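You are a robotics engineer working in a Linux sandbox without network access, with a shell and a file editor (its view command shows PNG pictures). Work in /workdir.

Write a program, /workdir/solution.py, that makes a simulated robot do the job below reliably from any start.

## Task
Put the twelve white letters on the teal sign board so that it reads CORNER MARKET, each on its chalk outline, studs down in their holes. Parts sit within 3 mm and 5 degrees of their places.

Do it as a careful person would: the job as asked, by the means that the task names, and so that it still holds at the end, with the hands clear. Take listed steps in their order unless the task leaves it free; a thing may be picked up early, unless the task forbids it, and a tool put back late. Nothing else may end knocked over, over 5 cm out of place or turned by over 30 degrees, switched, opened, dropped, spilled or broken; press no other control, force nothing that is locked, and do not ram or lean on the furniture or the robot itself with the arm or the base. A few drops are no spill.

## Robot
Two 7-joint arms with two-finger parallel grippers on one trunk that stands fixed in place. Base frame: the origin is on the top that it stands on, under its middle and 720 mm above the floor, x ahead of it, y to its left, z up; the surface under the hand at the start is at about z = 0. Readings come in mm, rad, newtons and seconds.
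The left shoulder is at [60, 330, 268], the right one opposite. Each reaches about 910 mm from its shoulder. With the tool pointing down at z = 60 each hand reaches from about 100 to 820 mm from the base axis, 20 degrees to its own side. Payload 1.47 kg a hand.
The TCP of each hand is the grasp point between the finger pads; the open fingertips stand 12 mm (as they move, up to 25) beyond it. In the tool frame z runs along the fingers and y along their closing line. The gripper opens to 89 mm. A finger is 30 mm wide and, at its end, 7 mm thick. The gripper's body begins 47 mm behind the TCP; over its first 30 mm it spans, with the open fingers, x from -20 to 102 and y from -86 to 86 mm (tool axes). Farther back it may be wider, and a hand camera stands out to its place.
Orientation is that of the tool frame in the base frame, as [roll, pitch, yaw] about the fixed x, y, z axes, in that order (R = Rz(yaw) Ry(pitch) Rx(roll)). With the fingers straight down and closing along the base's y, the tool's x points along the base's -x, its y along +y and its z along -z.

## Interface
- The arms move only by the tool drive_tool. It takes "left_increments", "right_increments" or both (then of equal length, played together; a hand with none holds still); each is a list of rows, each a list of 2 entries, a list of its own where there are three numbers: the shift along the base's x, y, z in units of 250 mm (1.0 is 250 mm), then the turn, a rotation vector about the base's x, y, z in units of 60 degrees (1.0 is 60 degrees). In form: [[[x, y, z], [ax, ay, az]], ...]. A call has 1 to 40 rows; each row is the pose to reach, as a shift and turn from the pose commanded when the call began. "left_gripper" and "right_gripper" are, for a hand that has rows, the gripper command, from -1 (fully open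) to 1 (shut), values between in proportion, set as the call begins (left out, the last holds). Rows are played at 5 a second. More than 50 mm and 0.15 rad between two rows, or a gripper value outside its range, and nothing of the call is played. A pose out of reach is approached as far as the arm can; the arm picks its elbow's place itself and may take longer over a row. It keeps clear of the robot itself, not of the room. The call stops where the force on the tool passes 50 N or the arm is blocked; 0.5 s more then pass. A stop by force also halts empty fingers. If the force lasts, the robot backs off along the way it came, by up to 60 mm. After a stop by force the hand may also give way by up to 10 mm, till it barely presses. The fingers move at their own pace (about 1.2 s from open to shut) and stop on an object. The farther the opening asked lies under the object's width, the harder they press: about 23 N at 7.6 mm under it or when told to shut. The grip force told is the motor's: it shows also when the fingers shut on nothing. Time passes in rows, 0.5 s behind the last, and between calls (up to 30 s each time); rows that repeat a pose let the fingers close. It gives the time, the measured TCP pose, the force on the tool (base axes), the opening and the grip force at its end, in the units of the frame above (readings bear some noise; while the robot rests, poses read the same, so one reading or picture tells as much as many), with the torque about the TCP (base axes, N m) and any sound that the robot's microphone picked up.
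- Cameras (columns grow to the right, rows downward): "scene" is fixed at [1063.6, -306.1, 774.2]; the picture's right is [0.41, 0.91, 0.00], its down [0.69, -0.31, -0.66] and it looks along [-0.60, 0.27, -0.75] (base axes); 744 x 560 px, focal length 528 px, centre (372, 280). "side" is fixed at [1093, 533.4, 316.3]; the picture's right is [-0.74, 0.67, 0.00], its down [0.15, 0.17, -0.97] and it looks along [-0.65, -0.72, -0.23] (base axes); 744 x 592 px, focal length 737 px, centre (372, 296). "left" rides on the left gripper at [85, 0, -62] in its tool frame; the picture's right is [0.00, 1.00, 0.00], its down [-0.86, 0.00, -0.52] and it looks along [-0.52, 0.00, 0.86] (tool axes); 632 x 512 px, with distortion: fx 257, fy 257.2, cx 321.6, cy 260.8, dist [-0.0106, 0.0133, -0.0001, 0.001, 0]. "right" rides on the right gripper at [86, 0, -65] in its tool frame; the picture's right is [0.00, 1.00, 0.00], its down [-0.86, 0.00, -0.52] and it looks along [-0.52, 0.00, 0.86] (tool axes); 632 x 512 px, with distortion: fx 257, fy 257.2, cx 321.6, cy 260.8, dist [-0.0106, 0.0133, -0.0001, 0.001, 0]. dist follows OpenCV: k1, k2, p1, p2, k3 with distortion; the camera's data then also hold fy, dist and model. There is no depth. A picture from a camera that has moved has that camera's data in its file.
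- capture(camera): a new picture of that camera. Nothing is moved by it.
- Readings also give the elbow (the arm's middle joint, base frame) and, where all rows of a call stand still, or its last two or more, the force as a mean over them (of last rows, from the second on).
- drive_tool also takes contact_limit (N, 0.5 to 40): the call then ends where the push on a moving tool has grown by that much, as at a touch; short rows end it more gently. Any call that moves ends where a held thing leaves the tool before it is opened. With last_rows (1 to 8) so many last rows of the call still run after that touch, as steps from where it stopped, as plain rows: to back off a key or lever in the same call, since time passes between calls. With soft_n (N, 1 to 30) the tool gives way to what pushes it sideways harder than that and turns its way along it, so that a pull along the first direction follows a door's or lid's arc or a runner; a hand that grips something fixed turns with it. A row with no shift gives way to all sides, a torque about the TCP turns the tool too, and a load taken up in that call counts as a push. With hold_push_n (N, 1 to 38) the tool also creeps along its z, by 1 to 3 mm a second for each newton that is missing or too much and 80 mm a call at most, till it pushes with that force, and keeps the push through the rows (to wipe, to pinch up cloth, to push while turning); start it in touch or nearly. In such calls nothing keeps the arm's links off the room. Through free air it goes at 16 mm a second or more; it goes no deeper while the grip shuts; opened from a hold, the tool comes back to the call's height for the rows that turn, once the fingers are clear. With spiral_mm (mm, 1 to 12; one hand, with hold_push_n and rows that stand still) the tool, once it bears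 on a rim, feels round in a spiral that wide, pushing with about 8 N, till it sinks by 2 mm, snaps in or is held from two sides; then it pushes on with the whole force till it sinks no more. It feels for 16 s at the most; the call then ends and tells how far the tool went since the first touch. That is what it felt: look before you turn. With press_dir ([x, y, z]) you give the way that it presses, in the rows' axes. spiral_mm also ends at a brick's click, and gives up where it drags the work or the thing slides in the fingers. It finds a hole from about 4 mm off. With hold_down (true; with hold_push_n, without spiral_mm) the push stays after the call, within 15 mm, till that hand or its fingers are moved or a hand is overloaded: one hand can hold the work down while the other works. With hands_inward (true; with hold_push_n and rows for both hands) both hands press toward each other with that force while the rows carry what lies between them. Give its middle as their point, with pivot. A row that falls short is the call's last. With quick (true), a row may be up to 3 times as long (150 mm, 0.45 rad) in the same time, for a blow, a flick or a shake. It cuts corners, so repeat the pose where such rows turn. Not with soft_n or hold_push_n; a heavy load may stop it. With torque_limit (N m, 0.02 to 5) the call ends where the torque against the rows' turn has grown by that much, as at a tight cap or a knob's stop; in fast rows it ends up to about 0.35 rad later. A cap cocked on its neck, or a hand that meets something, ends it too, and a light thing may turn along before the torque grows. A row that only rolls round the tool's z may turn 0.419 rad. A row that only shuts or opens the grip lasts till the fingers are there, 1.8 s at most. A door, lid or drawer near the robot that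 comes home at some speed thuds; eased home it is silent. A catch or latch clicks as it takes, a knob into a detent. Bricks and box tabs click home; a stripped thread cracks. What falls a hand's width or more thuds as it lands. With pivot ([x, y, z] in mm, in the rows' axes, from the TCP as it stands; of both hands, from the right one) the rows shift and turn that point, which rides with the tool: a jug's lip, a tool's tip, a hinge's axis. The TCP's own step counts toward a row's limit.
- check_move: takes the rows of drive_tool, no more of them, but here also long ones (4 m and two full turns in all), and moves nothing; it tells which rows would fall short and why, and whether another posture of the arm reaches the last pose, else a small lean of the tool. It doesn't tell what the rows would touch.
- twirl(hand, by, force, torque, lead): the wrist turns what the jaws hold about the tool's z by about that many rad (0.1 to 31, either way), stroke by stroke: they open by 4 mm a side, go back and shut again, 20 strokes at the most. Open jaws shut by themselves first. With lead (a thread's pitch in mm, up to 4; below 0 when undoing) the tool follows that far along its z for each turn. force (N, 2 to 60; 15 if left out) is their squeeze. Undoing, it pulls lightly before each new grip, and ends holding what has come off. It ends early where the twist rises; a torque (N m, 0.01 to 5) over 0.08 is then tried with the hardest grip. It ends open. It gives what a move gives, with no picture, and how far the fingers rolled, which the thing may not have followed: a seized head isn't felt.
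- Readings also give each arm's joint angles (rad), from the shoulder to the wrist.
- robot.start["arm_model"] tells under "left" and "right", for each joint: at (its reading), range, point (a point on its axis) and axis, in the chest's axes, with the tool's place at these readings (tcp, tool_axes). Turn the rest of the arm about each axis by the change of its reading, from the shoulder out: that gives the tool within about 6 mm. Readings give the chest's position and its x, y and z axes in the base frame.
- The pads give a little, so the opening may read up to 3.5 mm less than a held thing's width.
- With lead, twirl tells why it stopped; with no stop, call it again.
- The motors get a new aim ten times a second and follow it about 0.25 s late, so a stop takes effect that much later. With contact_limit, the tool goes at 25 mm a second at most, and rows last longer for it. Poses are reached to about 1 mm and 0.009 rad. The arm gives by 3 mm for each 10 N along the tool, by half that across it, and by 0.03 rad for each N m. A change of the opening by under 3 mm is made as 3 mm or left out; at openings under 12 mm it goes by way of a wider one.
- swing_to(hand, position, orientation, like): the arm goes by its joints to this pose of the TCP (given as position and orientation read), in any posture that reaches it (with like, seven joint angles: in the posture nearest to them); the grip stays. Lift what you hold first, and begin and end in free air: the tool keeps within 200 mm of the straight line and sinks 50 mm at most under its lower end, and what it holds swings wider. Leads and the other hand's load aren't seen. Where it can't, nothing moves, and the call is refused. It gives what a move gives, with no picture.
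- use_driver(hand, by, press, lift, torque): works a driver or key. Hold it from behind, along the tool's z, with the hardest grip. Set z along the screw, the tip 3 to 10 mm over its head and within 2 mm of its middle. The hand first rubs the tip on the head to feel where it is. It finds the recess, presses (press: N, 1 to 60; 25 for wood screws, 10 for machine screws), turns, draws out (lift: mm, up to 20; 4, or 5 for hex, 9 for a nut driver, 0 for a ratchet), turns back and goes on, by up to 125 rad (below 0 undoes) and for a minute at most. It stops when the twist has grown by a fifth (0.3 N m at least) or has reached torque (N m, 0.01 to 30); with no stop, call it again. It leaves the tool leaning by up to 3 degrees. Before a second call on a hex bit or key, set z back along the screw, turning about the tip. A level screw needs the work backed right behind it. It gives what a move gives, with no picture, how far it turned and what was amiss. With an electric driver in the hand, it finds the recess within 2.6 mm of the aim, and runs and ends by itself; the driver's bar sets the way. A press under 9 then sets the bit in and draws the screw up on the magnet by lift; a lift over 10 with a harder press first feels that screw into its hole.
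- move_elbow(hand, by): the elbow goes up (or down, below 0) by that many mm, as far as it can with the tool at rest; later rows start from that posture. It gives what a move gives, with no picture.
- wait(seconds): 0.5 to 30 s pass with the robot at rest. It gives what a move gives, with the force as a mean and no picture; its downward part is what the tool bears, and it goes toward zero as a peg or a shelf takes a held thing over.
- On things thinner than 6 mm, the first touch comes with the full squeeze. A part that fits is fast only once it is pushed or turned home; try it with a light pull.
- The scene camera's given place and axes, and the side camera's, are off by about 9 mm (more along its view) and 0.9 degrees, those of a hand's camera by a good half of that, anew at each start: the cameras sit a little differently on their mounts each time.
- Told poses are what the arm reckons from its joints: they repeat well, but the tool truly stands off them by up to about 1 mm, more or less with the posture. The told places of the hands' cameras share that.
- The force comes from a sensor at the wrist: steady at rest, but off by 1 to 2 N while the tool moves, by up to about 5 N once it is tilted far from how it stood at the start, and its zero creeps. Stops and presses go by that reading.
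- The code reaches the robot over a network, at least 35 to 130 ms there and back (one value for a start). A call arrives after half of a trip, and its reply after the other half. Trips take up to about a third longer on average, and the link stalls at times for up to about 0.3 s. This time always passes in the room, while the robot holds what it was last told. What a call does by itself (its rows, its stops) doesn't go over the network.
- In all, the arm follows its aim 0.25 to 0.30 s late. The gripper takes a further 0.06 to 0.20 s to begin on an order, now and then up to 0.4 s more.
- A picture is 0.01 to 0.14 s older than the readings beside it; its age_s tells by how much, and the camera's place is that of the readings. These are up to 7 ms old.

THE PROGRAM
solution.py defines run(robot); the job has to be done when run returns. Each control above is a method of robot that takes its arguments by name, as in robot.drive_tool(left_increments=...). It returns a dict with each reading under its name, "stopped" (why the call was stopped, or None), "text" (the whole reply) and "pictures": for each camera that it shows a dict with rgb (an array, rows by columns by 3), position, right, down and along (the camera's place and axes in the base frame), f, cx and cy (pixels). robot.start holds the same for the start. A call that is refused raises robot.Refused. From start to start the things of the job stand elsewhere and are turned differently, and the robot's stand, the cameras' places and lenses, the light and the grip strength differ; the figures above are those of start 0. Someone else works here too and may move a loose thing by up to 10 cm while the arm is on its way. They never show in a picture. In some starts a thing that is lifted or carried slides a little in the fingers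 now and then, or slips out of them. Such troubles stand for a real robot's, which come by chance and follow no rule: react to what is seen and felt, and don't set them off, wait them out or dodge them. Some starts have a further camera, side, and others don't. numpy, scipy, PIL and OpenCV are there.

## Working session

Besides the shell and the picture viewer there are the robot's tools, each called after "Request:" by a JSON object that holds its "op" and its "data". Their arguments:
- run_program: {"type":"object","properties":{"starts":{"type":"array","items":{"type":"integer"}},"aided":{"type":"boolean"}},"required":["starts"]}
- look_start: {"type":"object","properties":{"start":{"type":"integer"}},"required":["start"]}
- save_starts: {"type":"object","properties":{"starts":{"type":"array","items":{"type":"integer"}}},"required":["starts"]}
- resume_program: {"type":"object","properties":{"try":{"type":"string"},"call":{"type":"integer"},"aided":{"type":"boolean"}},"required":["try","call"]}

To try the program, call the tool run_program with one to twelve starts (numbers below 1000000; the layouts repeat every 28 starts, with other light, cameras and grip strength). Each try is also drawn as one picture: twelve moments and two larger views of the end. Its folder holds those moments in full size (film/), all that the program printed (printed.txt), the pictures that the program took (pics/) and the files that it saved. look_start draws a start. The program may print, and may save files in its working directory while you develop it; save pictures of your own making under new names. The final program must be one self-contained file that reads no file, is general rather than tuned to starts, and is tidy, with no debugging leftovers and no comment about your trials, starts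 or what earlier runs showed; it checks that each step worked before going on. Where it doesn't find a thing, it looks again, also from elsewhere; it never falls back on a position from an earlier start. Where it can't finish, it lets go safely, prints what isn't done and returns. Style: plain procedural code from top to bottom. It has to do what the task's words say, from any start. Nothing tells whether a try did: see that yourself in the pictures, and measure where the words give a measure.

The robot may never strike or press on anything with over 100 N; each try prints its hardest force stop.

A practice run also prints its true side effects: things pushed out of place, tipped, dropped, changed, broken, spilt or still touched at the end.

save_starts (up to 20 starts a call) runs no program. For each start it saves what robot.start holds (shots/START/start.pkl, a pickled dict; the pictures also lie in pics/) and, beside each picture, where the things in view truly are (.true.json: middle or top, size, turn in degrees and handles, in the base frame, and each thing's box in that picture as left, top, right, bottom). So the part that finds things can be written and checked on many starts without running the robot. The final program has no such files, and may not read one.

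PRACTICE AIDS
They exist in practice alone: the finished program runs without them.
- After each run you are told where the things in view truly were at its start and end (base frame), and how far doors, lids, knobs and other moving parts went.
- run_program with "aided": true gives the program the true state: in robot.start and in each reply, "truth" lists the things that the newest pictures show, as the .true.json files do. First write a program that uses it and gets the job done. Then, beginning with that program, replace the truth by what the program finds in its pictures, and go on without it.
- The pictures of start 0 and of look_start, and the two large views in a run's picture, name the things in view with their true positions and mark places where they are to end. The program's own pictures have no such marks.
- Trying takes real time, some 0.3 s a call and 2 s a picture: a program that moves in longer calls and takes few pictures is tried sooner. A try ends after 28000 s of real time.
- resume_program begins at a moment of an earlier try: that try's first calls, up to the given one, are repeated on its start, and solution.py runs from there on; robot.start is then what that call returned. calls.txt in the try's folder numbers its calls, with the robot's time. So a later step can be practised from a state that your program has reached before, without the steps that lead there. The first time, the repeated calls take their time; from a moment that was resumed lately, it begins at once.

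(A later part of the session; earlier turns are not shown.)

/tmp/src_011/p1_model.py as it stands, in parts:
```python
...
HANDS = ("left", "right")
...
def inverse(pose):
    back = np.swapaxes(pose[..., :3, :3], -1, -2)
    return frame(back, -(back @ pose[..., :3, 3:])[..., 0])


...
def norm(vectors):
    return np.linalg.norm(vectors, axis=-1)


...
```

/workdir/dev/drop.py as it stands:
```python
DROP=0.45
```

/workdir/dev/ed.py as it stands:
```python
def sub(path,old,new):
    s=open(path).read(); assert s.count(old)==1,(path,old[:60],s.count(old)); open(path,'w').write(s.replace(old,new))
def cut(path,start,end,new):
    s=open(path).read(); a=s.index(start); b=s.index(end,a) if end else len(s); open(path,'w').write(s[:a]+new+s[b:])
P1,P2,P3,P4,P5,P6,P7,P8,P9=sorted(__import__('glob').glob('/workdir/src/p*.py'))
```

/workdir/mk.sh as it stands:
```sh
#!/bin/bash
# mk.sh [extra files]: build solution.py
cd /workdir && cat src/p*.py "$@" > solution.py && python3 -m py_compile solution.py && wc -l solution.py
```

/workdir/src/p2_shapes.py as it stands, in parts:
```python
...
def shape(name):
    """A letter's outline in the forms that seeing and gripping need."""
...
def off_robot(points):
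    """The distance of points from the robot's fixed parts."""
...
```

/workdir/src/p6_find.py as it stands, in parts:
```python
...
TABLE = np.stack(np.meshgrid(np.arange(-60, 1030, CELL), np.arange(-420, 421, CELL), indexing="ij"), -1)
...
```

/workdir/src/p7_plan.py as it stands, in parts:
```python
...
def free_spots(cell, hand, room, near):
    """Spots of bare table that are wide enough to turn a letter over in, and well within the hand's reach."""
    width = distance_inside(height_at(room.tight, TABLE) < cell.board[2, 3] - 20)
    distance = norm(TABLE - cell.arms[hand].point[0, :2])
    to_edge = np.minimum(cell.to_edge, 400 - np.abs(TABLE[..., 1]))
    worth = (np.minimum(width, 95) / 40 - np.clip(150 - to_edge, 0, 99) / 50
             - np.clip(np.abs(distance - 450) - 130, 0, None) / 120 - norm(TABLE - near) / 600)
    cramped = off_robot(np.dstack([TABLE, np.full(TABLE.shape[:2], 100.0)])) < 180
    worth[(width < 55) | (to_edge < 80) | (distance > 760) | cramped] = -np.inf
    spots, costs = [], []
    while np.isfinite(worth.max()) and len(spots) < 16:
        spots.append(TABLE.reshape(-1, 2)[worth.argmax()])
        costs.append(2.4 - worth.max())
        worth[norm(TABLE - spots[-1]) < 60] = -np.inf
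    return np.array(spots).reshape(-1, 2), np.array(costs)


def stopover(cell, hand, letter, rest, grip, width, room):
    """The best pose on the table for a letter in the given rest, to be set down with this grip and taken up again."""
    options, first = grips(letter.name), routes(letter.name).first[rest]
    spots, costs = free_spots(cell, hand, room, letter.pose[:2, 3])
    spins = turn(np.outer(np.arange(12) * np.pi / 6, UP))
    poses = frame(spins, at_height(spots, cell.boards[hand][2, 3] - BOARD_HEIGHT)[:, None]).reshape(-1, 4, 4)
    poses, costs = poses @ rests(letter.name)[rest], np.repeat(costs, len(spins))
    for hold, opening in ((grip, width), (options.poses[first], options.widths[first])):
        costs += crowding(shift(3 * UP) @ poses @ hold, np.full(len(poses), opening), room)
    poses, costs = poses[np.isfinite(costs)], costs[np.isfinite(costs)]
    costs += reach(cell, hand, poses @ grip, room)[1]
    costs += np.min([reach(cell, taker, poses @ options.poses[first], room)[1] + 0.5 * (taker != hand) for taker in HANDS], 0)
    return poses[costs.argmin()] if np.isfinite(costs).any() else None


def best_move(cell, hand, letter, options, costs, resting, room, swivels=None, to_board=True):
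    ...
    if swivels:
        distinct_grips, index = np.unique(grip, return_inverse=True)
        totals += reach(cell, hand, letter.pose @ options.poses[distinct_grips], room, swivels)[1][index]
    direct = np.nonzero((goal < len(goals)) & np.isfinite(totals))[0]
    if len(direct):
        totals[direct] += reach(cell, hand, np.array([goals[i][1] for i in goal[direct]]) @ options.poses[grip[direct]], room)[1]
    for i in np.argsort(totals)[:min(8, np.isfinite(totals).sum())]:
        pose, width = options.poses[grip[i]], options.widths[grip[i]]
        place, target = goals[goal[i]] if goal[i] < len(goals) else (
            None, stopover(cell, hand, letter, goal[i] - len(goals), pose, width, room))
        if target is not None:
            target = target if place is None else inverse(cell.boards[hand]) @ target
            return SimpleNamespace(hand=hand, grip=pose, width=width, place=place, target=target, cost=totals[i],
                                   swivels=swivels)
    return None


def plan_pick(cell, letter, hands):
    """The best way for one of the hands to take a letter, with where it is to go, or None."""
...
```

```bash
cd /workdir; export OPENBLAS_NUM_THREADS=1; python3 - <<'E'
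exec(open('dev/ed.py').read())
cut(P7,'    distance = norm(TABLE - cell.arms[hand]','    spots, costs = [], []','''    to_edge = np.minimum(cell.to_edge, 400 - np.abs(TABLE[..., 1]))
    own, other = (norm(TABLE - cell.arms[side].point[0, :2]) for side in (hand, HANDS[hand == "left"]))
    awkward = np.maximum(np.abs(own - 450) - 130, 0) + np.maximum(360 - other, 0) + 2.4 * np.maximum(150 - to_edge, 0)
    worth = np.minimum(width, 95) / 40 - awkward / 120 - norm(TABLE - near) / 600
    cramped = off_robot(np.dstack([TABLE, np.full(TABLE.shape[:2], 100.0)])) < 180
    worth[(width < 55) | (to_edge < 80) | (own > 760) | cramped] = -np.inf
''')
sub(P7,'"""The best pose on the table for a letter in the given rest, to be set down with this grip and taken up again."""','"""Where on the table a letter can be set down in a rest and taken up again, and the cost (inf for nowhere)."""')
sub(P7,"    return poses[costs.argmin()] if np.isfinite(costs).any() else None","    return (poses[costs.argmin()], costs.min()) if len(costs) else (None, np.inf)")
cut(P7,"        place, target = goals[goal[i]] if","    return None\n\n\ndef plan_pick",'''        if goal[i] < len(goals):
            place, target, extra = goals[goal[i]][0], inverse(cell.boards[hand]) @ goals[goal[i]][1], 0
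        else:
            place, (target, extra) = None, stopover(cell, hand, letter, goal[i] - len(goals), pose, width, room)
        if np.isfinite(extra):
            return SimpleNamespace(hand=hand, grip=pose, width=width, place=place, target=target, swivels=swivels,
                                   cost=totals[i] + 0.4 * extra)
''')
E
time python3 dev/t12.py 25,32,1,11;  ./mk.sh dev/trace.py dev/drop.py
```

```text
25 t17 moves 20 bad 0 []
    O(131,167,t0)l L15 w44 c6.7>(369,237) L29 D11
    A(176,-111,t179)l L0 w56 c20.1>(365,233) L0 D19
    A(363,235,t179)l L30 w48 c17.1>(374,237) L61 D15D14
    A(370,237,t89)r L61 w48 c8.5>(412,238) L34 D14D14
    N(762,-108,t179)l L44 w45 c15.2>(634,241) L45 D21
    N(515,237,t89)l L44 w45 c6.4>(519,239) L36 D12D12
    K(771,-199,t179)r L14 w56 c16.7>(256,-168) L15 D12D12
    K(256,-168,t179)r L29 w56 c12.6>(250,-157) L60 D17D16
32 t13 moves 17 bad 0 []
    T(494,-262,t128)l L27 w12 c13.5>(604,230) L22 D13D12
    T(614,242,t89)l L22 w12 c7.5>(610,248) L59 D16
    E(794,16,t89)l L30 w56 c10.6>(637,238) L30 D15
    E(564,234,t89)l L29 w56 c5.7>(556,232) L41 D13
    E(668,-298,t89)r L44 w56 c6.5>(253,-165) L26 D19
1 t16 moves 19 bad 0 []
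    R(698,168,t18)l L16 w39 c5.5>(634,237) L17 D5
    O(37,177,t179)r L15 w55 c17.7>(407,237) L14 D17
    O(407,237,t179)r L60 w55 c13.1>(415,232) L30 D18
    O(412,234,t89)r L30 w55 c6.2>(411,235) L34 D12
    E(790,-13,t179)r L30 w56 c16.2>(406,237) L29 D22
    E(406,237,t179)l L30 w56 c12.0>(412,241) L60 D23
    E(400,234,t89)l L29 w56 c6.2>(457,236) L41 D16D15
11 t10 moves 15 bad 0 []
    K(730,-253,t17)r L17 w56 c6.3>(250,-160) L18 D13D12
    A(567,-307,t179)r L30 w48 c17.6>(263,-164) L61 D17D17
    A(259,-164,t89)r L47 w48 c8.7>(253,-160) L55 D14D13
1865 solution.py
real	0m30.854s
user	0m57.277s
sys	0m1.253s
```

Request:
{"op": "run_program", "data": {"starts": [1,4,6,7,8,9,13,25], "aided": true}}

```text
start 1: the program ran to its end; ended at 906 s after 553 calls; force stops 0; side effects: none; picture: runs/013_start1/film.png
truly, at the start (base frame, mm): cut c letter middle [401.0, -113.0, 30.0], turned 180.0 degrees; cut o letter middle [38.0, 178.0, 14.0], turned 152.0 degrees; cut r letter middle [328.0, -248.0, 14.0], turned 46.0 degrees; cut n letter middle [659.0, -113.0, 30.0], turned 180.0 degrees; cut e letter middle [403.0, -299.0, 13.0], turned -29.0 degrees; cut r letter middle [699.0, 169.0, 14.0], turned -5.0 degrees; cut m letter middle [733.0, -162.0, 18.0], turned -135.0 degrees; cut a letter middle [509.0, -285.0, 12.0], turned 86.0 degrees; cut r letter middle [320.0, -123.0, 14.0], turned -6.0 degrees; cut k letter middle [707.0, -293.0, 14.0], turned 27.0 degrees; cut e letter middle [790.0, -13.0, 14.0], turned 162.0 degrees; cut t letter middle [232.0, -120.0, 12.0], turned 75.0 degrees; sign board middle [405.0, 36.0, 20.0], turned 180.0 degrees; sign jig board middle [405.0, -54.0, 13.0], turned 180.0 degrees
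truly, at the end (base frame, mm): cut c letter middle [525.0, -5.0, 30.0], turned 180.0 degrees; cut o letter middle [472.0, -5.0, 30.0], turned 0.0 degrees; cut r letter middle [416.0, 77.0, 30.0], turned 180.0 degrees; cut n letter middle [370.0, -5.0, 30.0], turned 180.0 degrees; cut e letter middle [317.0, 77.0, 30.0], turned 180.0 degrees; cut r letter middle [422.0, -5.0, 30.0], turned 180.0 degrees; cut m letter middle [530.0, 77.0, 30.0], turned 180.0 degrees; cut a letter middle [469.0, 77.0, 30.0], turned -180.0 degrees; cut r letter middle [280.0, -5.0, 30.0], turned 180.0 degrees; cut k letter middle [365.0, 77.0, 30.0], turned -180.0 degrees; cut e letter middle [323.0, -5.0, 30.0], turned 180.0 degrees; cut t letter middle [273.0, 77.0, 30.0], turned 180.0 degrees
All letters are set.
{'survey': 1, 'swing_over none': 3, 'moves': 28, 'probes': 12, 'slip': 2, 'recover': 5, 'forced': 2, 'glide short': 1, 'approach failed': 1, 'release failed': 1} wall 1533

start 4: the program ran to its end; ended at 887 s after 551 calls; force stops 0; side effects: none; picture: runs/013_start4/film.png
truly, at the start (base frame, mm): cut c letter middle [401.0, -113.0, 30.0], turned 180.0 degrees; cut o letter middle [133.0, 84.0, 30.0], turned -90.0 degrees; cut r letter middle [231.0, -95.0, 16.0], turned 139.0 degrees; cut n letter middle [744.0, -115.0, 14.0], turned -17.0 degrees; cut e letter middle [670.0, -298.0, 16.0], turned -78.0 degrees; cut r letter middle [685.0, 168.0, 14.0], turned -133.0 degrees; cut m letter middle [317.0, -164.0, 14.0], turned -162.0 degrees; cut a letter middle [293.0, -266.0, 12.0], turned -87.0 degrees; cut r letter middle [97.0, 155.0, 20.0], turned -164.0 degrees; cut k letter middle [611.0, -278.0, 14.0], turned -109.0 degrees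; cut e letter middle [794.0, 18.0, 16.0], turned 175.0 degrees; cut t letter middle [495.0, -262.0, 20.0], turned -105.0 degrees; sign board middle [405.0, 36.0, 20.0], turned -180.0 degrees; sign jig board middle [405.0, -54.0, 13.0], turned 180.0 degrees
truly, at the end (base frame, mm): cut c letter middle [527.0, -5.0, 30.0], turned -180.0 degrees; cut o letter middle [473.0, -4.0, 30.0], turned -180.0 degrees; cut r letter middle [280.0, -5.0, 30.0], turned 180.0 degrees; cut n letter middle [372.0, -4.0, 30.0], turned 0.0 degrees; cut e letter middle [325.0, -4.0, 30.0], turned 180.0 degrees; cut r letter middle [423.0, -4.0, 30.0], turned 180.0 degrees; cut m letter middle [531.0, 78.0, 30.0], turned 180.0 degrees; cut a letter middle [471.0, 78.0, 30.0], turned -180.0 degrees; cut r letter middle [417.0, 78.0, 30.0], turned -180.0 degrees; cut k letter middle [366.0, 77.0, 30.0], turned -180.0 degrees; cut e letter middle [318.0, 77.0, 30.0], turned 180.0 degrees; cut t letter middle [274.0, 78.0, 30.0], turned 180.0 degrees
All letters are set.
{'survey': 1, 'moves': 27, 'probes': 14, 'refused': 6, 'swing_over short': 3, 'take failed': 5, 'recover': 7, 'forced': 2, 'swing_over none': 5, 'glide none': 1} wall 1531

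start 6: the program ran to its end; ended at 1659 s after 1288 calls; force stops 0; side effects: none; picture: runs/013_start6/film.png
truly, at the start (base frame, mm): cut c letter middle [401.0, -113.0, 30.0], turned -180.0 degrees; cut o letter middle [176.0, -163.0, 14.0], turned -139.0 degrees; cut r letter middle [501.0, -287.0, 14.0], turned 160.0 degrees; cut n letter middle [418.0, -292.0, 14.0], turned 165.0 degrees; cut e letter middle [729.0, -146.0, 13.0], turned -5.0 degrees; cut r letter middle [803.0, 95.0, 14.0], turned 0.0 degrees; cut m letter middle [573.0, -113.0, 30.0], turned -180.0 degrees; cut a letter middle [306.0, -136.0, 12.0], turned 47.0 degrees; cut r letter middle [133.0, -12.0, 30.0], turned -180.0 degrees; cut k letter middle [329.0, -254.0, 13.0], turned 133.0 degrees; cut e letter middle [672.0, 171.0, 13.0], turned 63.0 degrees; cut t letter middle [707.0, -263.0, 14.0], turned -64.0 degrees; sign board middle [405.0, 36.0, 20.0], turned -180.0 degrees; sign jig board middle [405.0, -54.0, 13.0], turned -180.0 degrees
truly, at the end (base frame, mm): cut c letter middle [526.0, -5.0, 30.0], turned -180.0 degrees; cut o letter middle [253.0, -162.0, 13.0], turned -60.0 degrees; cut r letter middle [423.0, -4.0, 30.0], turned 180.0 degrees; cut n letter middle [418.0, -292.0, 14.0], turned 165.0 degrees; cut e letter middle [552.0, -86.0, 42.0], turned 94.0 degrees; cut r letter middle [803.0, 95.0, 14.0], turned 0.0 degrees; cut m letter middle [520.0, 34.0, 44.0], turned 169.0 degrees; cut a letter middle [470.0, 78.0, 30.0], turned -180.0 degrees; cut r letter middle [281.0, -5.0, 30.0], turned -180.0 degrees; cut k letter middle [366.0, 77.0, 30.0], turned 180.0 degrees; cut e letter middle [319.0, 77.0, 30.0], turned 180.0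 degrees; cut t letter middle [707.0, -263.0, 14.0], turned -64.0 degrees
Not done: these letters aren't set: O N E M R T
{'survey': 1, 'moves': 80, 'probes': 6, 'forced': 1, 'recover': 2, 'slip': 1} wall 2418

start 7: the program ran to its end; ended at 670 s after 386 calls; force stops 0; side effects: none; picture: runs/013_start7/film.png
truly, at the start (base frame, mm): cut c letter middle [401.0, -113.0, 30.0], turned 180.0 degrees; cut o letter middle [218.0, -200.0, 14.0], turned 36.0 degrees; cut r letter middle [737.0, -165.0, 14.0], turned 108.0 degrees; cut n letter middle [659.0, -113.0, 30.0], turned 180.0 degrees; cut e letter middle [573.0, -201.0, 30.0], turned 90.0 degrees; cut r letter middle [713.0, 168.0, 13.0], turned 82.0 degrees; cut m letter middle [660.0, -291.0, 14.0], turned -66.0 degrees; cut a letter middle [334.0, -185.0, 12.0], turned -13.0 degrees; cut r letter middle [181.0, -107.0, 14.0], turned 121.0 degrees; cut k letter middle [399.0, -291.0, 14.0], turned -168.0 degrees; cut e letter middle [554.0, 172.0, 14.0], turned 38.0 degrees; cut t letter middle [749.0, -74.0, 12.0], turned 136.0 degrees; sign board middle [405.0, 36.0, 20.0], turned 180.0 degrees; sign jig board middle [405.0, -54.0, 13.0], turned 180.0 degrees
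truly, at the end (base frame, mm): cut c letter middle [526.0, -5.0, 30.0], turned 180.0 degrees; cut o letter middle [472.0, -5.0, 30.0], turned 0.0 degrees; cut r letter middle [416.0, 77.0, 30.0], turned -180.0 degrees; cut n letter middle [371.0, -5.0, 30.0], turned -180.0 degrees; cut e letter middle [318.0, 78.0, 30.0], turned 180.0 degrees; cut r letter middle [422.0, -5.0, 30.0], turned -180.0 degrees; cut m letter middle [530.0, 77.0, 30.0], turned 180.0 degrees; cut a letter middle [470.0, 77.0, 30.0], turned 180.0 degrees; cut r letter middle [280.0, -4.0, 30.0], turned -179.0 degrees; cut k letter middle [365.0, 77.0, 30.0], turned 180.0 degrees; cut e letter middle [323.0, -5.0, 30.0], turned -180.0 degrees; cut t letter middle [274.0, 78.0, 30.0], turned 180.0 degrees
All letters are set.
{'survey': 1, 'moves': 18, 'probes': 12, 'forced': 2, 'recover': 2} wall 1252

start 8: the program ran to its end; ended at 1768 s after 1310 calls; force stops 0; side effects: none; picture: runs/013_start8/film.png
truly, at the start (base frame, mm): cut c letter middle [401.0, -113.0, 30.0], turned 180.0 degrees; cut o letter middle [126.0, -91.0, 13.0], turned 71.0 degrees; cut r letter middle [294.0, -152.0, 14.0], turned 104.0 degrees; cut n letter middle [744.0, -147.0, 14.0], turned 55.0 degrees; cut e letter middle [573.0, -201.0, 30.0], turned 90.0 degrees; cut r letter middle [675.0, 37.0, 30.0], turned 124.0 degrees; cut m letter middle [646.0, -286.0, 14.0], turned 2.0 degrees; cut a letter middle [444.0, -318.0, 12.0], turned -90.0 degrees; cut r letter middle [218.0, -107.0, 14.0], turned 27.0 degrees; cut k letter middle [724.0, -234.0, 20.0], turned -179.0 degrees; cut e letter middle [746.0, 161.0, 13.0], turned 71.0 degrees; cut t letter middle [487.0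, -113.0, 30.0], turned 90.0 degrees; sign board middle [405.0, 36.0, 20.0], turned 180.0 degrees; sign jig board middle [405.0, -54.0, 13.0], turned 180.0 degrees
truly, at the end (base frame, mm): cut c letter middle [527.0, -4.0, 30.0], turned -180.0 degrees; cut o letter middle [473.0, -4.0, 30.0], turned -180.0 degrees; cut r letter middle [294.0, -152.0, 14.0], turned 104.0 degrees; cut n letter middle [611.0, 16.0, 33.0], turned 23.0 degrees; cut e letter middle [318.0, 76.0, 30.0], turned -180.0 degrees; cut r letter middle [675.0, 37.0, 30.0], turned 124.0 degrees; cut m letter middle [530.0, 77.0, 30.0], turned -180.0 degrees; cut a letter middle [436.0, 80.0, 38.0], turned 148.0 degrees; cut r letter middle [276.0, -26.0, 39.0], turned 156.0 degrees; cut k letter middle [407.0, 232.0, 14.0], turned -121.0 degrees; cut e letter middle [389.0, 37.0, 40.0], turned -156.0 degrees; cut t letter middle [274.0, 76.0, 30.0], turned -180.0 degrees
Not done: these letters aren't set: O R N E R A R K
{'survey': 1, 'moves': 80, 'probes': 4, 'forced': 5, 'recover': 5} wall 2540

start 9: the program ran to its end; ended at 648 s after 377 calls; force stops 0; side effects: none; picture: runs/013_start9/film.png
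truly, at the start (base frame, mm): cut c letter middle [401.0, -113.0, 30.0], turned 180.0 degrees; cut o letter middle [148.0, -108.0, 14.0], turned 103.0 degrees; cut r letter middle [305.0, -152.0, 14.0], turned 93.0 degrees; cut n letter middle [736.0, -210.0, 19.0], turned -42.0 degrees; cut e letter middle [570.0, -275.0, 16.0], turned -17.0 degrees; cut r letter middle [767.0, 65.0, 14.0], turned -1.0 degrees; cut m letter middle [719.0, -43.0, 30.0], turned -8.0 degrees; cut a letter middle [390.0, -294.0, 12.0], turned -79.0 degrees; cut r letter middle [227.0, -183.0, 14.0], turned 92.0 degrees; cut k letter middle [639.0, -275.0, 13.0], turned -174.0 degrees; cut e letter middle [544.0, 187.0, 16.0], turned 174.0 degrees; cut t letter middle [315.0, -231.0, 12.0], turned -4.0 degrees; sign board middle [405.0, 36.0, 20.0], turned 180.0 degrees; sign jig board middle [405.0, -54.0, 13.0], turned 180.0 degrees
truly, at the end (base frame, mm): cut c letter middle [526.0, -5.0, 30.0], turned -180.0 degrees; cut o letter middle [473.0, -4.0, 30.0], turned 180.0 degrees; cut r letter middle [423.0, -5.0, 30.0], turned -180.0 degrees; cut n letter middle [372.0, -5.0, 30.0], turned 0.0 degrees; cut e letter middle [325.0, -5.0, 30.0], turned -180.0 degrees; cut r letter middle [417.0, 77.0, 30.0], turned 180.0 degrees; cut m letter middle [531.0, 78.0, 30.0], turned -180.0 degrees; cut a letter middle [471.0, 77.0, 30.0], turned 180.0 degrees; cut r letter middle [281.0, -5.0, 30.0], turned 180.0 degrees; cut k letter middle [366.0, 77.0, 30.0], turned 180.0 degrees; cut e letter middle [319.0, 77.0, 30.0], turned -180.0 degrees; cut t letter middle [275.0, 77.0, 30.0], turned 180.0 degrees
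All letters are set.
{'survey': 1, 'moves': 17, 'probes': 12} wall 1218

start 13: the program ran to its end; ended at 1850 s after 1273 calls; force stops 0; side effects: sign n4 on the floor; picture: runs/013_start13/film.png
truly, at the start (base frame, mm): cut c letter middle [401.0, -113.0, 30.0], turned 180.0 degrees; cut o letter middle [133.0, -99.0, 14.0], turned 120.0 degrees; cut r letter middle [719.0, -275.0, 14.0], turned 43.0 degrees; cut n letter middle [659.0, -113.0, 30.0], turned -180.0 degrees; cut e letter middle [573.0, -201.0, 30.0], turned 90.0 degrees; cut r letter middle [760.0, 55.0, 23.0], turned -144.0 degrees; cut m letter middle [516.0, -281.0, 14.0], turned 73.0 degrees; cut a letter middle [327.0, -225.0, 12.0], turned -7.0 degrees; cut r letter middle [272.0, -116.0, 14.0], turned -40.0 degrees; cut k letter middle [659.0, -201.0, 30.0], turned -180.0 degrees; cut e letter middle [696.0, 182.0, 13.0], turned -126.0 degrees; cut t letter middle [487.0, -113.0, 30.0], turned 90.0 degrees; sign board middle [405.0, 36.0, 20.0], turned -180.0 degrees; sign jig board middle [405.0, -54.0, 13.0], turned -180.0 degrees
truly, at the end (base frame, mm): cut c letter middle [526.0, -5.0, 30.0], turned -180.0 degrees; cut o letter middle [473.0, -5.0, 30.0], turned 179.0 degrees; cut r letter middle [417.0, 77.0, 30.0], turned -180.0 degrees; cut n letter middle [464.0, 170.0, -706.0], turned -51.0 degrees; cut e letter middle [319.0, 77.0, 30.0], turned 180.0 degrees; cut r letter middle [423.0, -5.0, 30.0], turned 180.0 degrees; cut m letter middle [531.0, 77.0, 30.0], turned 180.0 degrees; cut a letter middle [471.0, 77.0, 30.0], turned 180.0 degrees; cut r letter middle [281.0, -5.0, 30.0], turned 180.0 degrees; cut k letter middle [366.0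, 77.0, 30.0], turned 180.0 degrees; cut e letter middle [324.0, -5.0, 30.0], turned 180.0 degrees; cut t letter middle [275.0, 77.0, 30.0], turned -180.0 degrees
Not done: these letters aren't set: N
{'survey': 5, 'moves': 49, 'probes': 11, 'forced': 4, 'recover': 7, 'slip': 3, 'unfound': 1, 'swing_over none': 16, 'glide none': 12, 'refused': 2, 'glide short': 2} wall 2687

start 25: the program ran to its end; ended at 1308 s after 816 calls; force stops 0; side effects: none; picture: runs/013_start25/film.png
truly, at the start (base frame, mm): cut c letter middle [401.0, -113.0, 30.0], turned -180.0 degrees; cut o letter middle [132.0, 168.0, 14.0], turned -10.0 degrees; cut r letter middle [246.0, -114.0, 14.0], turned 119.0 degrees; cut n letter middle [763.0, -109.0, 14.0], turned -167.0 degrees; cut e letter middle [313.0, -125.0, 13.0], turned -89.0 degrees; cut r letter middle [602.0, 166.0, 14.0], turned -98.0 degrees; cut m letter middle [258.0, -205.0, 14.0], turned -40.0 degrees; cut a letter middle [177.0, -111.0, 14.0], turned -59.0 degrees; cut r letter middle [133.0, -12.0, 30.0], turned -180.0 degrees; cut k letter middle [772.0, -199.0, 14.0], turned 14.0 degrees; cut e letter middle [765.0, 56.0, 13.0], turned 0.0 degrees; cut t letter middle [448.0, -297.0, 12.0], turned -99.0 degrees; sign board middle [405.0, 36.0, 20.0], turned 180.0 degrees; sign jig board middle [405.0, -54.0, 13.0], turned 180.0 degrees
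truly, at the end (base frame, mm): cut c letter middle [526.0, -5.0, 30.0], turned -180.0 degrees; cut o letter middle [472.0, -4.0, 30.0], turned -179.0 degrees; cut r letter middle [422.0, -5.0, 30.0], turned 180.0 degrees; cut n letter middle [371.0, -5.0, 30.0], turned -180.0 degrees; cut e letter middle [318.0, 77.0, 30.0], turned -180.0 degrees; cut r letter middle [280.0, -5.0, 30.0], turned -180.0 degrees; cut m letter middle [530.0, 77.0, 30.0], turned -180.0 degrees; cut a letter middle [469.0, 77.0, 30.0], turned -180.0 degrees; cut r letter middle [416.0, 77.0, 30.0], turned -180.0 degrees; cut k letter middle [365.0, 77.0, 30.0], turned -180.0 degrees; cut e letter middle [324.0, -5.0, 30.0], turned -180.0 degrees; cut t letter middle [274.0, 77.0, 30.0], turned 179.0 degrees
All letters are set.
{'survey': 1, 'moves': 42, 'probes': 12, 'slip': 5, 'insert failed': 1, 'put back': 1, 'recover': 10, 'refused': 1, 'swing_over short': 1, 'glide short': 1, 'approach failed': 1, 'forced': 5} wall 2044
```

```bash
cd /workdir; f(){ grep -v "track \|lower \|drift\|held True\|press 8" runs/$1/log.txt | cut -c1-230; }; f 013_start6 | sed -n '4,42p'; echo; f 013_start8 | sed -n '4,62p'
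```

```text
[29 87|185] rescan [405.   35.9] inf n 11 gone [] new ['R(133,-12,30 y-180 t1)111/0.62', 'R(802,95,14 y-0 t180)127/0.63', 'C(401,-113,29 y180 t1)117/0.68', 'O(176,-163,13 y-139 t0)109/0.64', 'A(306,-136,11 y47 t13)118/0.68', 'E(72
[32 122|220] rescan [671.7 166.4] 35 n 12 gone [] new ['E(671,170,14 y64 t21)138/0.72'] doubts []
[32 122|225] TAKE E(671,170,14 y64 t21) lean 21 left w56 c0.8 -> 10 lean 0
[34 139|247]   replan left w56 c4.7 -> [628.7 241.7] lean 22
[36 149|265] TAKE E(630,240,14 y89 t22) lean 22 left w56 c0.7 -> 10 lean 0
[40 169|308] TAKE R(133,-12,30 y-180 t1) lean 15 left w56 c1.1 -> 5 lean 15
[44 197|383] TAKE C(401,-113,29 y180 t1) lean 1 left w56 c0.6 -> 0 lean 0
[48 224|463] TAKE M(573,-113,30 y-180 t0) lean 0 left w56 c0.5 -> 6 lean 0
[50 243|494]   FORCED DROP 2
[50 247|500]   PUT BACK holds False 0.0 22.5
[50 248|502] RECOVER M(531,78,90 y-180 t0)
[54 258|523] rescan [530.7  78.4] 110 n 12 gone [] new ['M(520,33,44 y169 t22)182/0.68'] doubts [[531, 82]]
[54 258|523]   recovered n 12 truth [([520.0, 34.0, 44.0], 169.0, 22)]
[54 258|523] TAKE E(729,-146,13 y-5 t22) lean 22 right w56 c1.7 -> 4 lean 0
[56 282|554]   STOP drive_tool stopped in row 16 (right hand): the held thing left the tool; the commanded pose is now the measured one
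[56 286|554]   PUT BACK holds False 40.8 1.0
[56 288|556] RECOVER E(525,-79,81 y90 t11)
[60 297|569] rescan [524.3 -81.3] 110 n 12 gone [] new ['E(552,-86,41 y-120 t90)175/0.70'] doubts []
[60 297|569]   recovered n 12 truth [([552.0, -86.0, 42.0], 94.0, 90), ([319.0, 77.0, 30.0], 180.0, 0)]
[60 297|570] TAKE R(501,-287,13 y160 t0) lean 0 right w40 c1.1 -> 8 lean 0
[62 309|584]   replan right w40 c0.1 -> 2 lean 0
[64 322|632] TAKE A(306,-136,11 y47 t13) lean 13 right w56 c1.3 -> 7 lean 0
[68 352|689] TAKE K(329,-254,12 y133 t16) lean 9 right w56 c2.0 -> 9 lean 15
[72 379|742] TAKE O(176,-163,13 y-139 t0) lean 15 right w56 c5.8 -> [ 251.1 -165. ] lean 10
[76 406|781] TAKE O(255,-162,12 y-88 t25) lean 5 right w56 c5.3 -> [ 255.  -161.1] lean 5
[80 424|810] TAKE O(255,-164,12 y-93 t25) lean 5 right w56 c5.3 -> [ 255.  -161.1] lean 5
[84 442|841] TAKE O(255,-162,12 y-91 t25) lean 5 right w56 c5.3 -> [ 255.  -161.1] lean 5
[88 461|871] TAKE O(255,-162,12 y-90 t25) lean 5 right w56 c5.3 -> [ 255.  -161.1] lean 5
[92 479|901] TAKE O(255,-161,12 y-93 t25) lean 5 right w56 c5.3 -> [ 255.  -161.1] lean 5
[96 497|933] TAKE O(256,-161,12 y-93 t25) lean 5 right w56 c5.3 -> [ 255.  -161.1] lean 5
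[100 515|965] TAKE O(256,-162,12 y-93 t25) lean 5 right w56 c5.3 -> [ 255.  -161.1] lean 5
[104 533|993] TAKE O(256,-162,12 y-90 t25) lean 5 right w56 c5.3 -> [ 255.  -161.1] lean 5
[108 550|1017] TAKE O(256,-161,12 y-91 t25) lean 5 right w56 c5.3 -> [ 255.  -161.1] lean 5
[112 568|1038] TAKE O(256,-162,13 y-91 t25) lean 5 right w56 c5.3 -> [ 255.  -161.1] lean 5
[116 586|1060] TAKE O(255,-162,12 y-91 t25) lean 5 right w56 c5.3 -> [ 255.  -161.1] lean 5
[120 604|1080] TAKE O(256,-162,13 y-92 t25) lean 5 right w56 c5.3 -> [ 255.  -161.1] lean 5
[124 621|1103] TAKE O(256,-162,12 y-92 t25) lean 5 right w56 c5.3 -> [ 255.  -161.1] lean 5
[128 639|1124] TAKE O(255,-162,12 y-90 t25) lean 5 right w56 c5.3 -> [ 255.  -161.1] lean 5
[132 657|1145] TAKE O(255,-162,12 y-91 t25) lean 5 right w56 c5.3 -> [ 255.  -161.1] lean 5

[29 90|179] rescan [405.1  36. ] inf n 12 gone [] new ['R(675,37,29 y124 t0)106/0.63', 'O(127,-91,13 y71 t25)124/0.69', 'R(294,-153,13 y104 t1)76/0.55', 'R(218,-107,14 y27 t0)149/0.75', 'C(402,-113,31 y180 t1)93/0.59', 'E(746,161,
[29 90|189] TAKE E(573,-201,30 y90 t0) lean 0 right w56 c0.6 -> 10 lean 0
[33 143|281] TAKE C(402,-113,31 y180 t1) lean 1 right w56 c0.8 -> 0 lean 0
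[37 173|354] TAKE T(487,-114,30 y90 t1) lean 1 right w56 c0.8 -> 11 lean 0
[41 201|431] TAKE R(218,-107,14 y27 t0) lean 0 right w56 c1.1 -> 5 lean 0
[43 222|460]   FORCED DROP 3
[43 226|464]   PUT BACK holds False 0.0 21.1
[43 227|465] RECOVER R(279,-8,89 y176 t0)
[47 235|478] rescan [281.3  -9.3] 110 n 12 gone [] new ['R(275,-26,38 y156 t21)168/0.74'] doubts []
[47 235|478]   recovered n 12 truth [([294.0, -152.0, 14.0], 104.0, 0), ([675.0, 37.0, 30.0], 124.0, 0), ([276.0, -26.0, 39.0], 156.0, 22)]
[47 235|483] TAKE O(127,-91,13 y71 t25) lean 10 left w56 c1.8 -> 1 lean 15
[49 264|515]   FORCED DROP 0
[49 268|519]   PUT BACK holds False 0.0 22.4
[49 269|520] RECOVER O(473,-6,91 y180 t0)
[53 278|534] rescan [473.   -6.2] 110 n 12 gone [] new ['O(473,-4,31 y0 t0)175/0.78'] doubts []
[53 278|534]   recovered n 12 truth [([473.0, -4.0, 30.0], -180.0, 0)]
[53 278|540] TAKE A(444,-318,12 y-90 t13) lean 13 right w56 c1.0 -> 7 lean 0
[55 305|570]   FORCED DROP 1
[55 308|575]   PUT BACK holds False 0.0 20.0
[55 310|577] RECOVER A(471,76,89 y-180 t0)
[59 320|592] rescan [471.3  78.9] 110 n 12 gone [] new ['A(435,80,37 y148 t14)176/0.78'] doubts []
[59 320|592]   recovered n 12 truth [([436.0, 80.0, 38.0], 148.0, 14)]
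[59 320|592] TAKE E(746,161,13 y71 t21) lean 6 left w64 c3.4 -> 4 lean 15
[61 343|619]   FORCED DROP 3
[61 346|624]   PUT BACK holds False 0.0 20.7
[61 348|626] RECOVER E(329,-5,91 y180 t0)
[65 359|641] rescan [330.5  -5.2] 110 n 12 gone [] new ['E(390,37,41 y-156 t179)204/0.80'] doubts []
[65 359|641]   recovered n 12 truth [([318.0, 76.0, 30.0], -180.0, 0), ([389.0, 37.0, 40.0], -156.0, 180)]
[65 359|648] TAKE M(646,-286,13 y2 t15) lean 15 right w52 c0.7 -> 6 lean 0
[67 393|688]    glide joints differ [-0.4  0.1  0.6 -0.  -0.4  0.1  0.2]
[69 404|739] TAKE N(744,-148,14 y-125 t17) lean 19 right w56 c5.8 -> [405.5 237.4] lean 20
[71 426|769]   FORCED DROP 2
[71 429|774]   PUT BACK holds False 0.0 18.1
[71 430|776] RECOVER N(573,46,93 y-140 t18)
[75 442|792] rescan [574.3  46. ] 110 n 12 gone [] new ['N(611,16,32 y-157 t7)185/0.78'] doubts []
[75 442|792]   recovered n 12 truth [([611.0, 16.0, 33.0], 23.0, 7)]
[75 442|798] TAKE K(724,-234,19 y-179 t38) lean 10 right w56 c5.9 -> [403.3 232.5] lean 32
[79 476|857] TAKE K(407,232,13 y-121 t18) lean 10 right w56 c5.0 -> [406.2 230.8] lean 10
[83 495|888] TAKE K(406,231,13 y-121 t18) lean 10 right w56 c4.8 -> [406.2 230.8] lean 10
[87 514|920] TAKE K(407,232,13 y-121 t18) lean 10 right w56 c4.8 -> [406.2 230.8] lean 10
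[91 532|954] TAKE K(406,233,13 y-121 t18) lean 10 right w56 c4.8 -> [406.2 230.8] lean 10
[95 550|985] TAKE K(406,232,13 y-122 t18) lean 10 right w56 c4.8 -> [406.2 230.8] lean 10
[99 569|1014] TAKE K(406,233,13 y-121 t18) lean 10 right w56 c4.8 -> [406.2 230.8] lean 10
[103 588|1036] TAKE K(406,233,13 y-121 t18) lean 10 right w56 c4.8 -> [406.2 230.8] lean 10
[107 606|1058] TAKE K(406,232,13 y-122 t18) lean 10 right w56 c4.8 -> [406.2 230.8] lean 10
[111 624|1079] TAKE K(406,233,13 y-122 t18) lean 10 right w56 c4.8 -> [406.2 230.8] lean 10
[115 642|1101] TAKE K(406,233,12 y-121 t17) lean 9 right w56 c4.8 -> [406.2 230.8] lean 10
[119 661|1122] TAKE K(406,232,13 y-121 t18) lean 10 right w56 c4.8 -> [406.2 230.8] lean 10
[123 680|1144] TAKE K(406,233,13 y-121 t18) lean 10 right w56 c4.8 -> [406.2 230.8] lean 10
[127 698|1165] TAKE K(406,232,13 y-121 t18) lean 10 right w56 c4.8 -> [406.2 230.8] lean 10
[131 716|1187] TAKE K(406,232,13 y-121 t18) lean 10 right w56 c4.8 -> [406.2 230.8] lean 10
[135 735|1209] TAKE K(406,232,13 y-121 t18) lean 10 right w56 c4.8 -> [406.2 230.8] lean 10
[139 755|1233] TAKE K(406,232,13 y-121 t18) lean 10 right w56 c4.8 -> [406.2 230.8] lean 10
[143 773|1256] TAKE K(406,232,13 y-121 t18) lean 10 right w56 c4.8 -> [406.2 230.8] lean 10
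[147 792|1279] TAKE K(406,232,12 y-121 t18) lean 10 right w56 c4.8 -> [406.2 230.8] lean 10
[151 810|1301] TAKE K(406,232,13 y-121 t18) lean 10 right w56 c4.8 -> [406.2 230.8] lean 10
[155 828|1325] TAKE K(406,232,13 y-121 t18) lean 10 right w56 c4.8 -> [406.2 230.8] lean 10
[159 846|1348] TAKE K(406,232,13 y-121 t18) lean 10 right w56 c4.8 -> [406.2 230.8] lean 10
[163 864|1371] TAKE K(406,233,13 y-122 t18) lean 10 right w56 c4.8 -> [406.2 230.8] lean 10
```

```bash
cd /workdir; f(){ grep -v "track \|lower \|drift\|held True\|press 8" runs/$1/log.txt | cut -c1-210; }; f 013_start13 | grep -n "" | grep -B3 -A12 "STOP" | cut -d: -f2- | head -75
```

```text
[79 413|818] TAKE N(407,238,13 y-179 t16) lean 10 right w56 c5.0 -> [406.  238.6] lean 10
[83 431|850] TAKE N(407,237,13 y-179 t16) lean 10 right w56 c5.0 -> [406.  238.6] lean 10
[87 450|884] TAKE N(407,238,13 y-179 t16) lean 10 right w56 c5.0 -> [406.  238.6] lean 10
[88 457|895]   STOP drive_tool stopped in row 5 (right hand): the held thing left the tool; the commanded pose is now the measured one
[88 458|895]   PUT BACK holds False 36.8 2.1
[88 460|897] RECOVER N(407,238,73 y-179 t16)
[92 470|915] rescan [408.5 236.7] 110 n 12 gone [] new ['N(366,232,23 y-155 t90)115/0.50'] doubts []
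[92 470|915]   recovered n 12 truth [([365.0, 232.0, 23.0], 152.0, 90)]
[92 470|916] TAKE E(697,182,14 y-126 t22) lean 22 left w56 c0.6 -> 4 lean 0
[96 498|994] TAKE A(329,-225,11 y-7 t13) lean 13 left w56 c1.3 -> 7 lean 0
[98 515|1017]   replan left w56 c5.0 -> [488.7 240.7] lean 13
[98 518|1023]   FORCED DROP 3
[98 522|1027]   PUT BACK holds False 0.0 22.0
[98 523|1028] RECOVER A(475,-39,92 y-27 t10)
[102 535|1043] rescan [473.9 -42.4] 110 n 12 gone [] new ['A(458,-89,34 y-0 t14)119/0.68'] doubts []
[102 535|1043]   recovered n 12 truth [([457.0, -89.0, 34.0], 0.0, 14)]
--
[158 838|1443] TAKE N(388,250,14 y91 t16) lean 11 left w56 c4.9 -> [391.6 251. ] lean 10
[162 856|1468] TAKE N(391,251,14 y91 t16) lean 10 left w56 c4.9 -> [394.6 251. ] lean 10
[166 874|1492] TAKE N(394,250,14 y91 t16) lean 10 left w56 c4.9 -> [397.6 251. ] lean 10
[167 881|1502]   STOP drive_tool stopped in row 5 (left hand): the held thing left the tool; the commanded pose is now the measured one
[167 883|1502]   PUT BACK holds False 29.4 1.3
[167 885|1503] RECOVER N(395,251,75 y91 t16)
[171 893|1515] rescan [393.7 249.6] 110 n 12 gone [] new ['N(382,292,14 y-93 t16)158/0.73'] doubts []
[171 893|1515]   recovered n 12 truth [([381.0, 293.0, 14.0], -93.0, 16)]
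[171 893|1515] TAKE R(435,62,38 y165 t21) lean 21 left w56 c1.5 -> 8 lean 0
[175 916|1561] TAKE N(382,292,14 y-93 t16) lean 14 left w46 c5.1 -> [379.4 247. ] lean 14
[179 938|1587] TAKE N(377,249,14 y-149 t16) lean 14 left w46 c4.9 -> [373.  250.6] lean 14
[183 957|1610] TAKE N(374,250,14 y-179 t16) lean 13 left w46 c4.9 -> [374.1 251.3] lean 14
[187 975|1633] TAKE N(374,250,14 y152 t16) lean 14 left w46 c4.9 -> [375.4 251.5] lean 14
[191 994|1659] TAKE N(375,250,14 y122 t16) lean 14 left w46 c4.9 -> [376.6 251. ] lean 14
[195 1014|1686] TAKE N(376,250,14 y91 t16) lean 14 left w46 c4.9 -> [379.6 251. ] lean 14
[199 1032|1710] TAKE N(379,250,14 y91 t16) lean 14 left w46 c4.9 -> [379.6 251. ] lean 14
--
[216 1110|1845]   fallen N(395,264,17 y64 t6)-102/0.03
[219 1138|1878] rescan [432.8 362.6] 35 n 11 gone [] new [] doubts []
[222 1146|1891] rescan [378.1 120.5] 35 n 11 gone [] new [] doubts [[405, 97]]
[224 1153|1904]   STOP swing_to stopped (left hand): the held thing left the tool; the commanded pose is now the measured one
[225 1157|1906] rescan [487.  311.2] 35 n 11 gone [] new [] doubts []
[228 1163|1913] rescan [407.6 117.5] 35 n 11 gone [] new [] doubts []
[231 1170|1919] rescan [408.8 379. ] 35 n 11 gone [] new [] doubts []
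[234 1176|1926] rescan [462.7 355.3] 35 n 11 gone [] new [] doubts []
[237 1182|1933] rescan [428.7 340.4] 35 n 11 gone [] new [] doubts []
[237 1182|1933]   recovered n 11 truth [([464.0, 170.0, -706.0], -51.0, 180)]
[237 1182|1933] TAKE A(386,-38,39 y-38 t180) lean 45 left w49 c17.0 -> [514.8 232.5] lean 48
[241 1209|1971] TAKE A(511,235,28 y60 t90) lean 47 left w49 c8.5 -> [515.5 232.4] lean 49
[241 1209|1971]   swing_over NONE left [451.  257.7  87. ] lean 47 from [0.34, 1.26, -0.38, 0.56, 0.27, 2.19, -0.54] to [0.14, 0.2, -0.01, 3.01, -0.08, -0.89, 2.7]
[241 1219|1978]    glide joints differ [ 2.6 -0.4 -2.6  0.   0.1  0.  -0.2]
[243 1234|1994]    glide joints differ [ 1.  -0.3 -1.   0.  -0.1  0.2 -0.1]
[245 1241|2003] TAKE A(519,239,12 y-60 t13) lean 13 left w56 c1.4 -> 7 lean 0
```

```bash
cd /workdir; grep -A22 "^\[203 \|^\[207 " runs/013_start13/log.txt | cut -c1-210 | awk '!s[$0]++' | tail -32; ls runs/013_start13/pics | sed -n '205,226p' | tr '\n' ' '
```

```text
[203 1051|1735]   track N 1 [-0.2 -0.5 -0.1] [ 0.2  0.5 -0.1] 157/0.74
[203 1051|1736] TAKE N(379,249,14 y61 t16) lean 16 left w46 c5.2 -> [383.3 249.9] lean 16
[204 1053|1738]   track N 1 [-0.4  0.1  0.2] [-0.3 -0.2 -0.1] 140/0.71
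[205 1060|1746]   held True [-1.   0.  -0.6] [ 0.1 -0.1  0.1] 0.85 w 45.4
[206 1062|1748]   held True [ 0.4 -0.   0.5] [0.2 0.1 0. ] 0.84 w 45.4
[206 1067|1755]    lower [-0. -0.] h -0.2 err [-0.5  0.2  0.1]
[207 1069|1757]   track N 1 [ 0.2 -0.3  0.3] [-0.   0.4 -0.1] 139/0.71
[207 1069|1758] TAKE N(382,249,14 y61 t16) lean 16 left w46 c5.2 -> [386.3 249.9] lean 16
[208 1071|1760]   track N 1 [-0.1 -0.2 -0.1] [-0.2  0.  -0.2] 139/0.71
[209 1078|1769]   held True [-0.4  0.3  0.5] [-0.4 -0.4 -0.2] 0.85 w 45.4
[210 1080|1774]   held True [ 0.3 -0.7  0.3] [0.2 0.1 0.2] 0.84 w 45.4
[210 1085|1781]    lower [-0. -0.] h -0.3 err [-0.1 -0.4 -0.1]
[211 1088|1783]   track N 1 [-0.2 -0.6 -0. ] [-0.4  0.3 -0.3] 152/0.73
[211 1088|1785] TAKE N(385,250,14 y91 t16) lean 13 left w46 c4.9 -> [385.6 251. ] lean 14
[212 1090|1788]   track N 1 [ 0.1 -0.  -0.1] [ 0.1 -0.2 -0.1] 172/0.76
[212 1097|1795]   PUT BACK holds False 45.4 0.1
[212 1098|1797] RECOVER N(385,249,75 y91 t16)
[216 1110|1826] rescan [384.3 248. ] 110 n 11 gone [] new [] doubts [[433, 363], [378, 121], [487, 311], [408, 118], [409, 379], [463, 355], [429, 340]]
[216 1110|1845]   fallen N(395,264,17 y64 t6)-102/0.03
[219 1138|1878] rescan [432.8 362.6] 35 n 11 gone [] new [] doubts []
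[222 1146|1891] rescan [378.1 120.5] 35 n 11 gone [] new [] doubts [[405, 97]]
[224 1153|1904]   STOP swing_to stopped (left hand): the held thing left the tool; the commanded pose is now the measured one
[225 1157|1906] rescan [487.  311.2] 35 n 11 gone [] new [] doubts []
[228 1163|1913] rescan [407.6 117.5] 35 n 11 gone [] new [] doubts []
[231 1170|1919] rescan [408.8 379. ] 35 n 11 gone [] new [] doubts []
[234 1176|1926] rescan [462.7 355.3] 35 n 11 gone [] new [] doubts []
[237 1182|1933] rescan [428.7 340.4] 35 n 11 gone [] new [] doubts []
[237 1182|1933]   recovered n 11 truth [([464.0, 170.0, -706.0], -51.0, 180)]
[237 1182|1933] TAKE A(386,-38,39 y-38 t180) lean 45 left w49 c17.0 -> [514.8 232.5] lean 48
[238 1188|1938]   track A 1 [-0.6 -0.   1.3] [-0.6 -0.9  0.3] 244/0.83
1140_left.json 1140_left.png 1142_left.json 1142_left.png 1144_left.json 1144_left.png 1146_left.json 1146_left.png 114_right.json 114_right.png 1150_right.json 1150_right.png 1152_right.json 1152_right.png 1155_right.json 1155_right.png 1157_right.json 1157_right.png 1159_right.json 1159_right.png 1161_right.json 1161_right.png 
```

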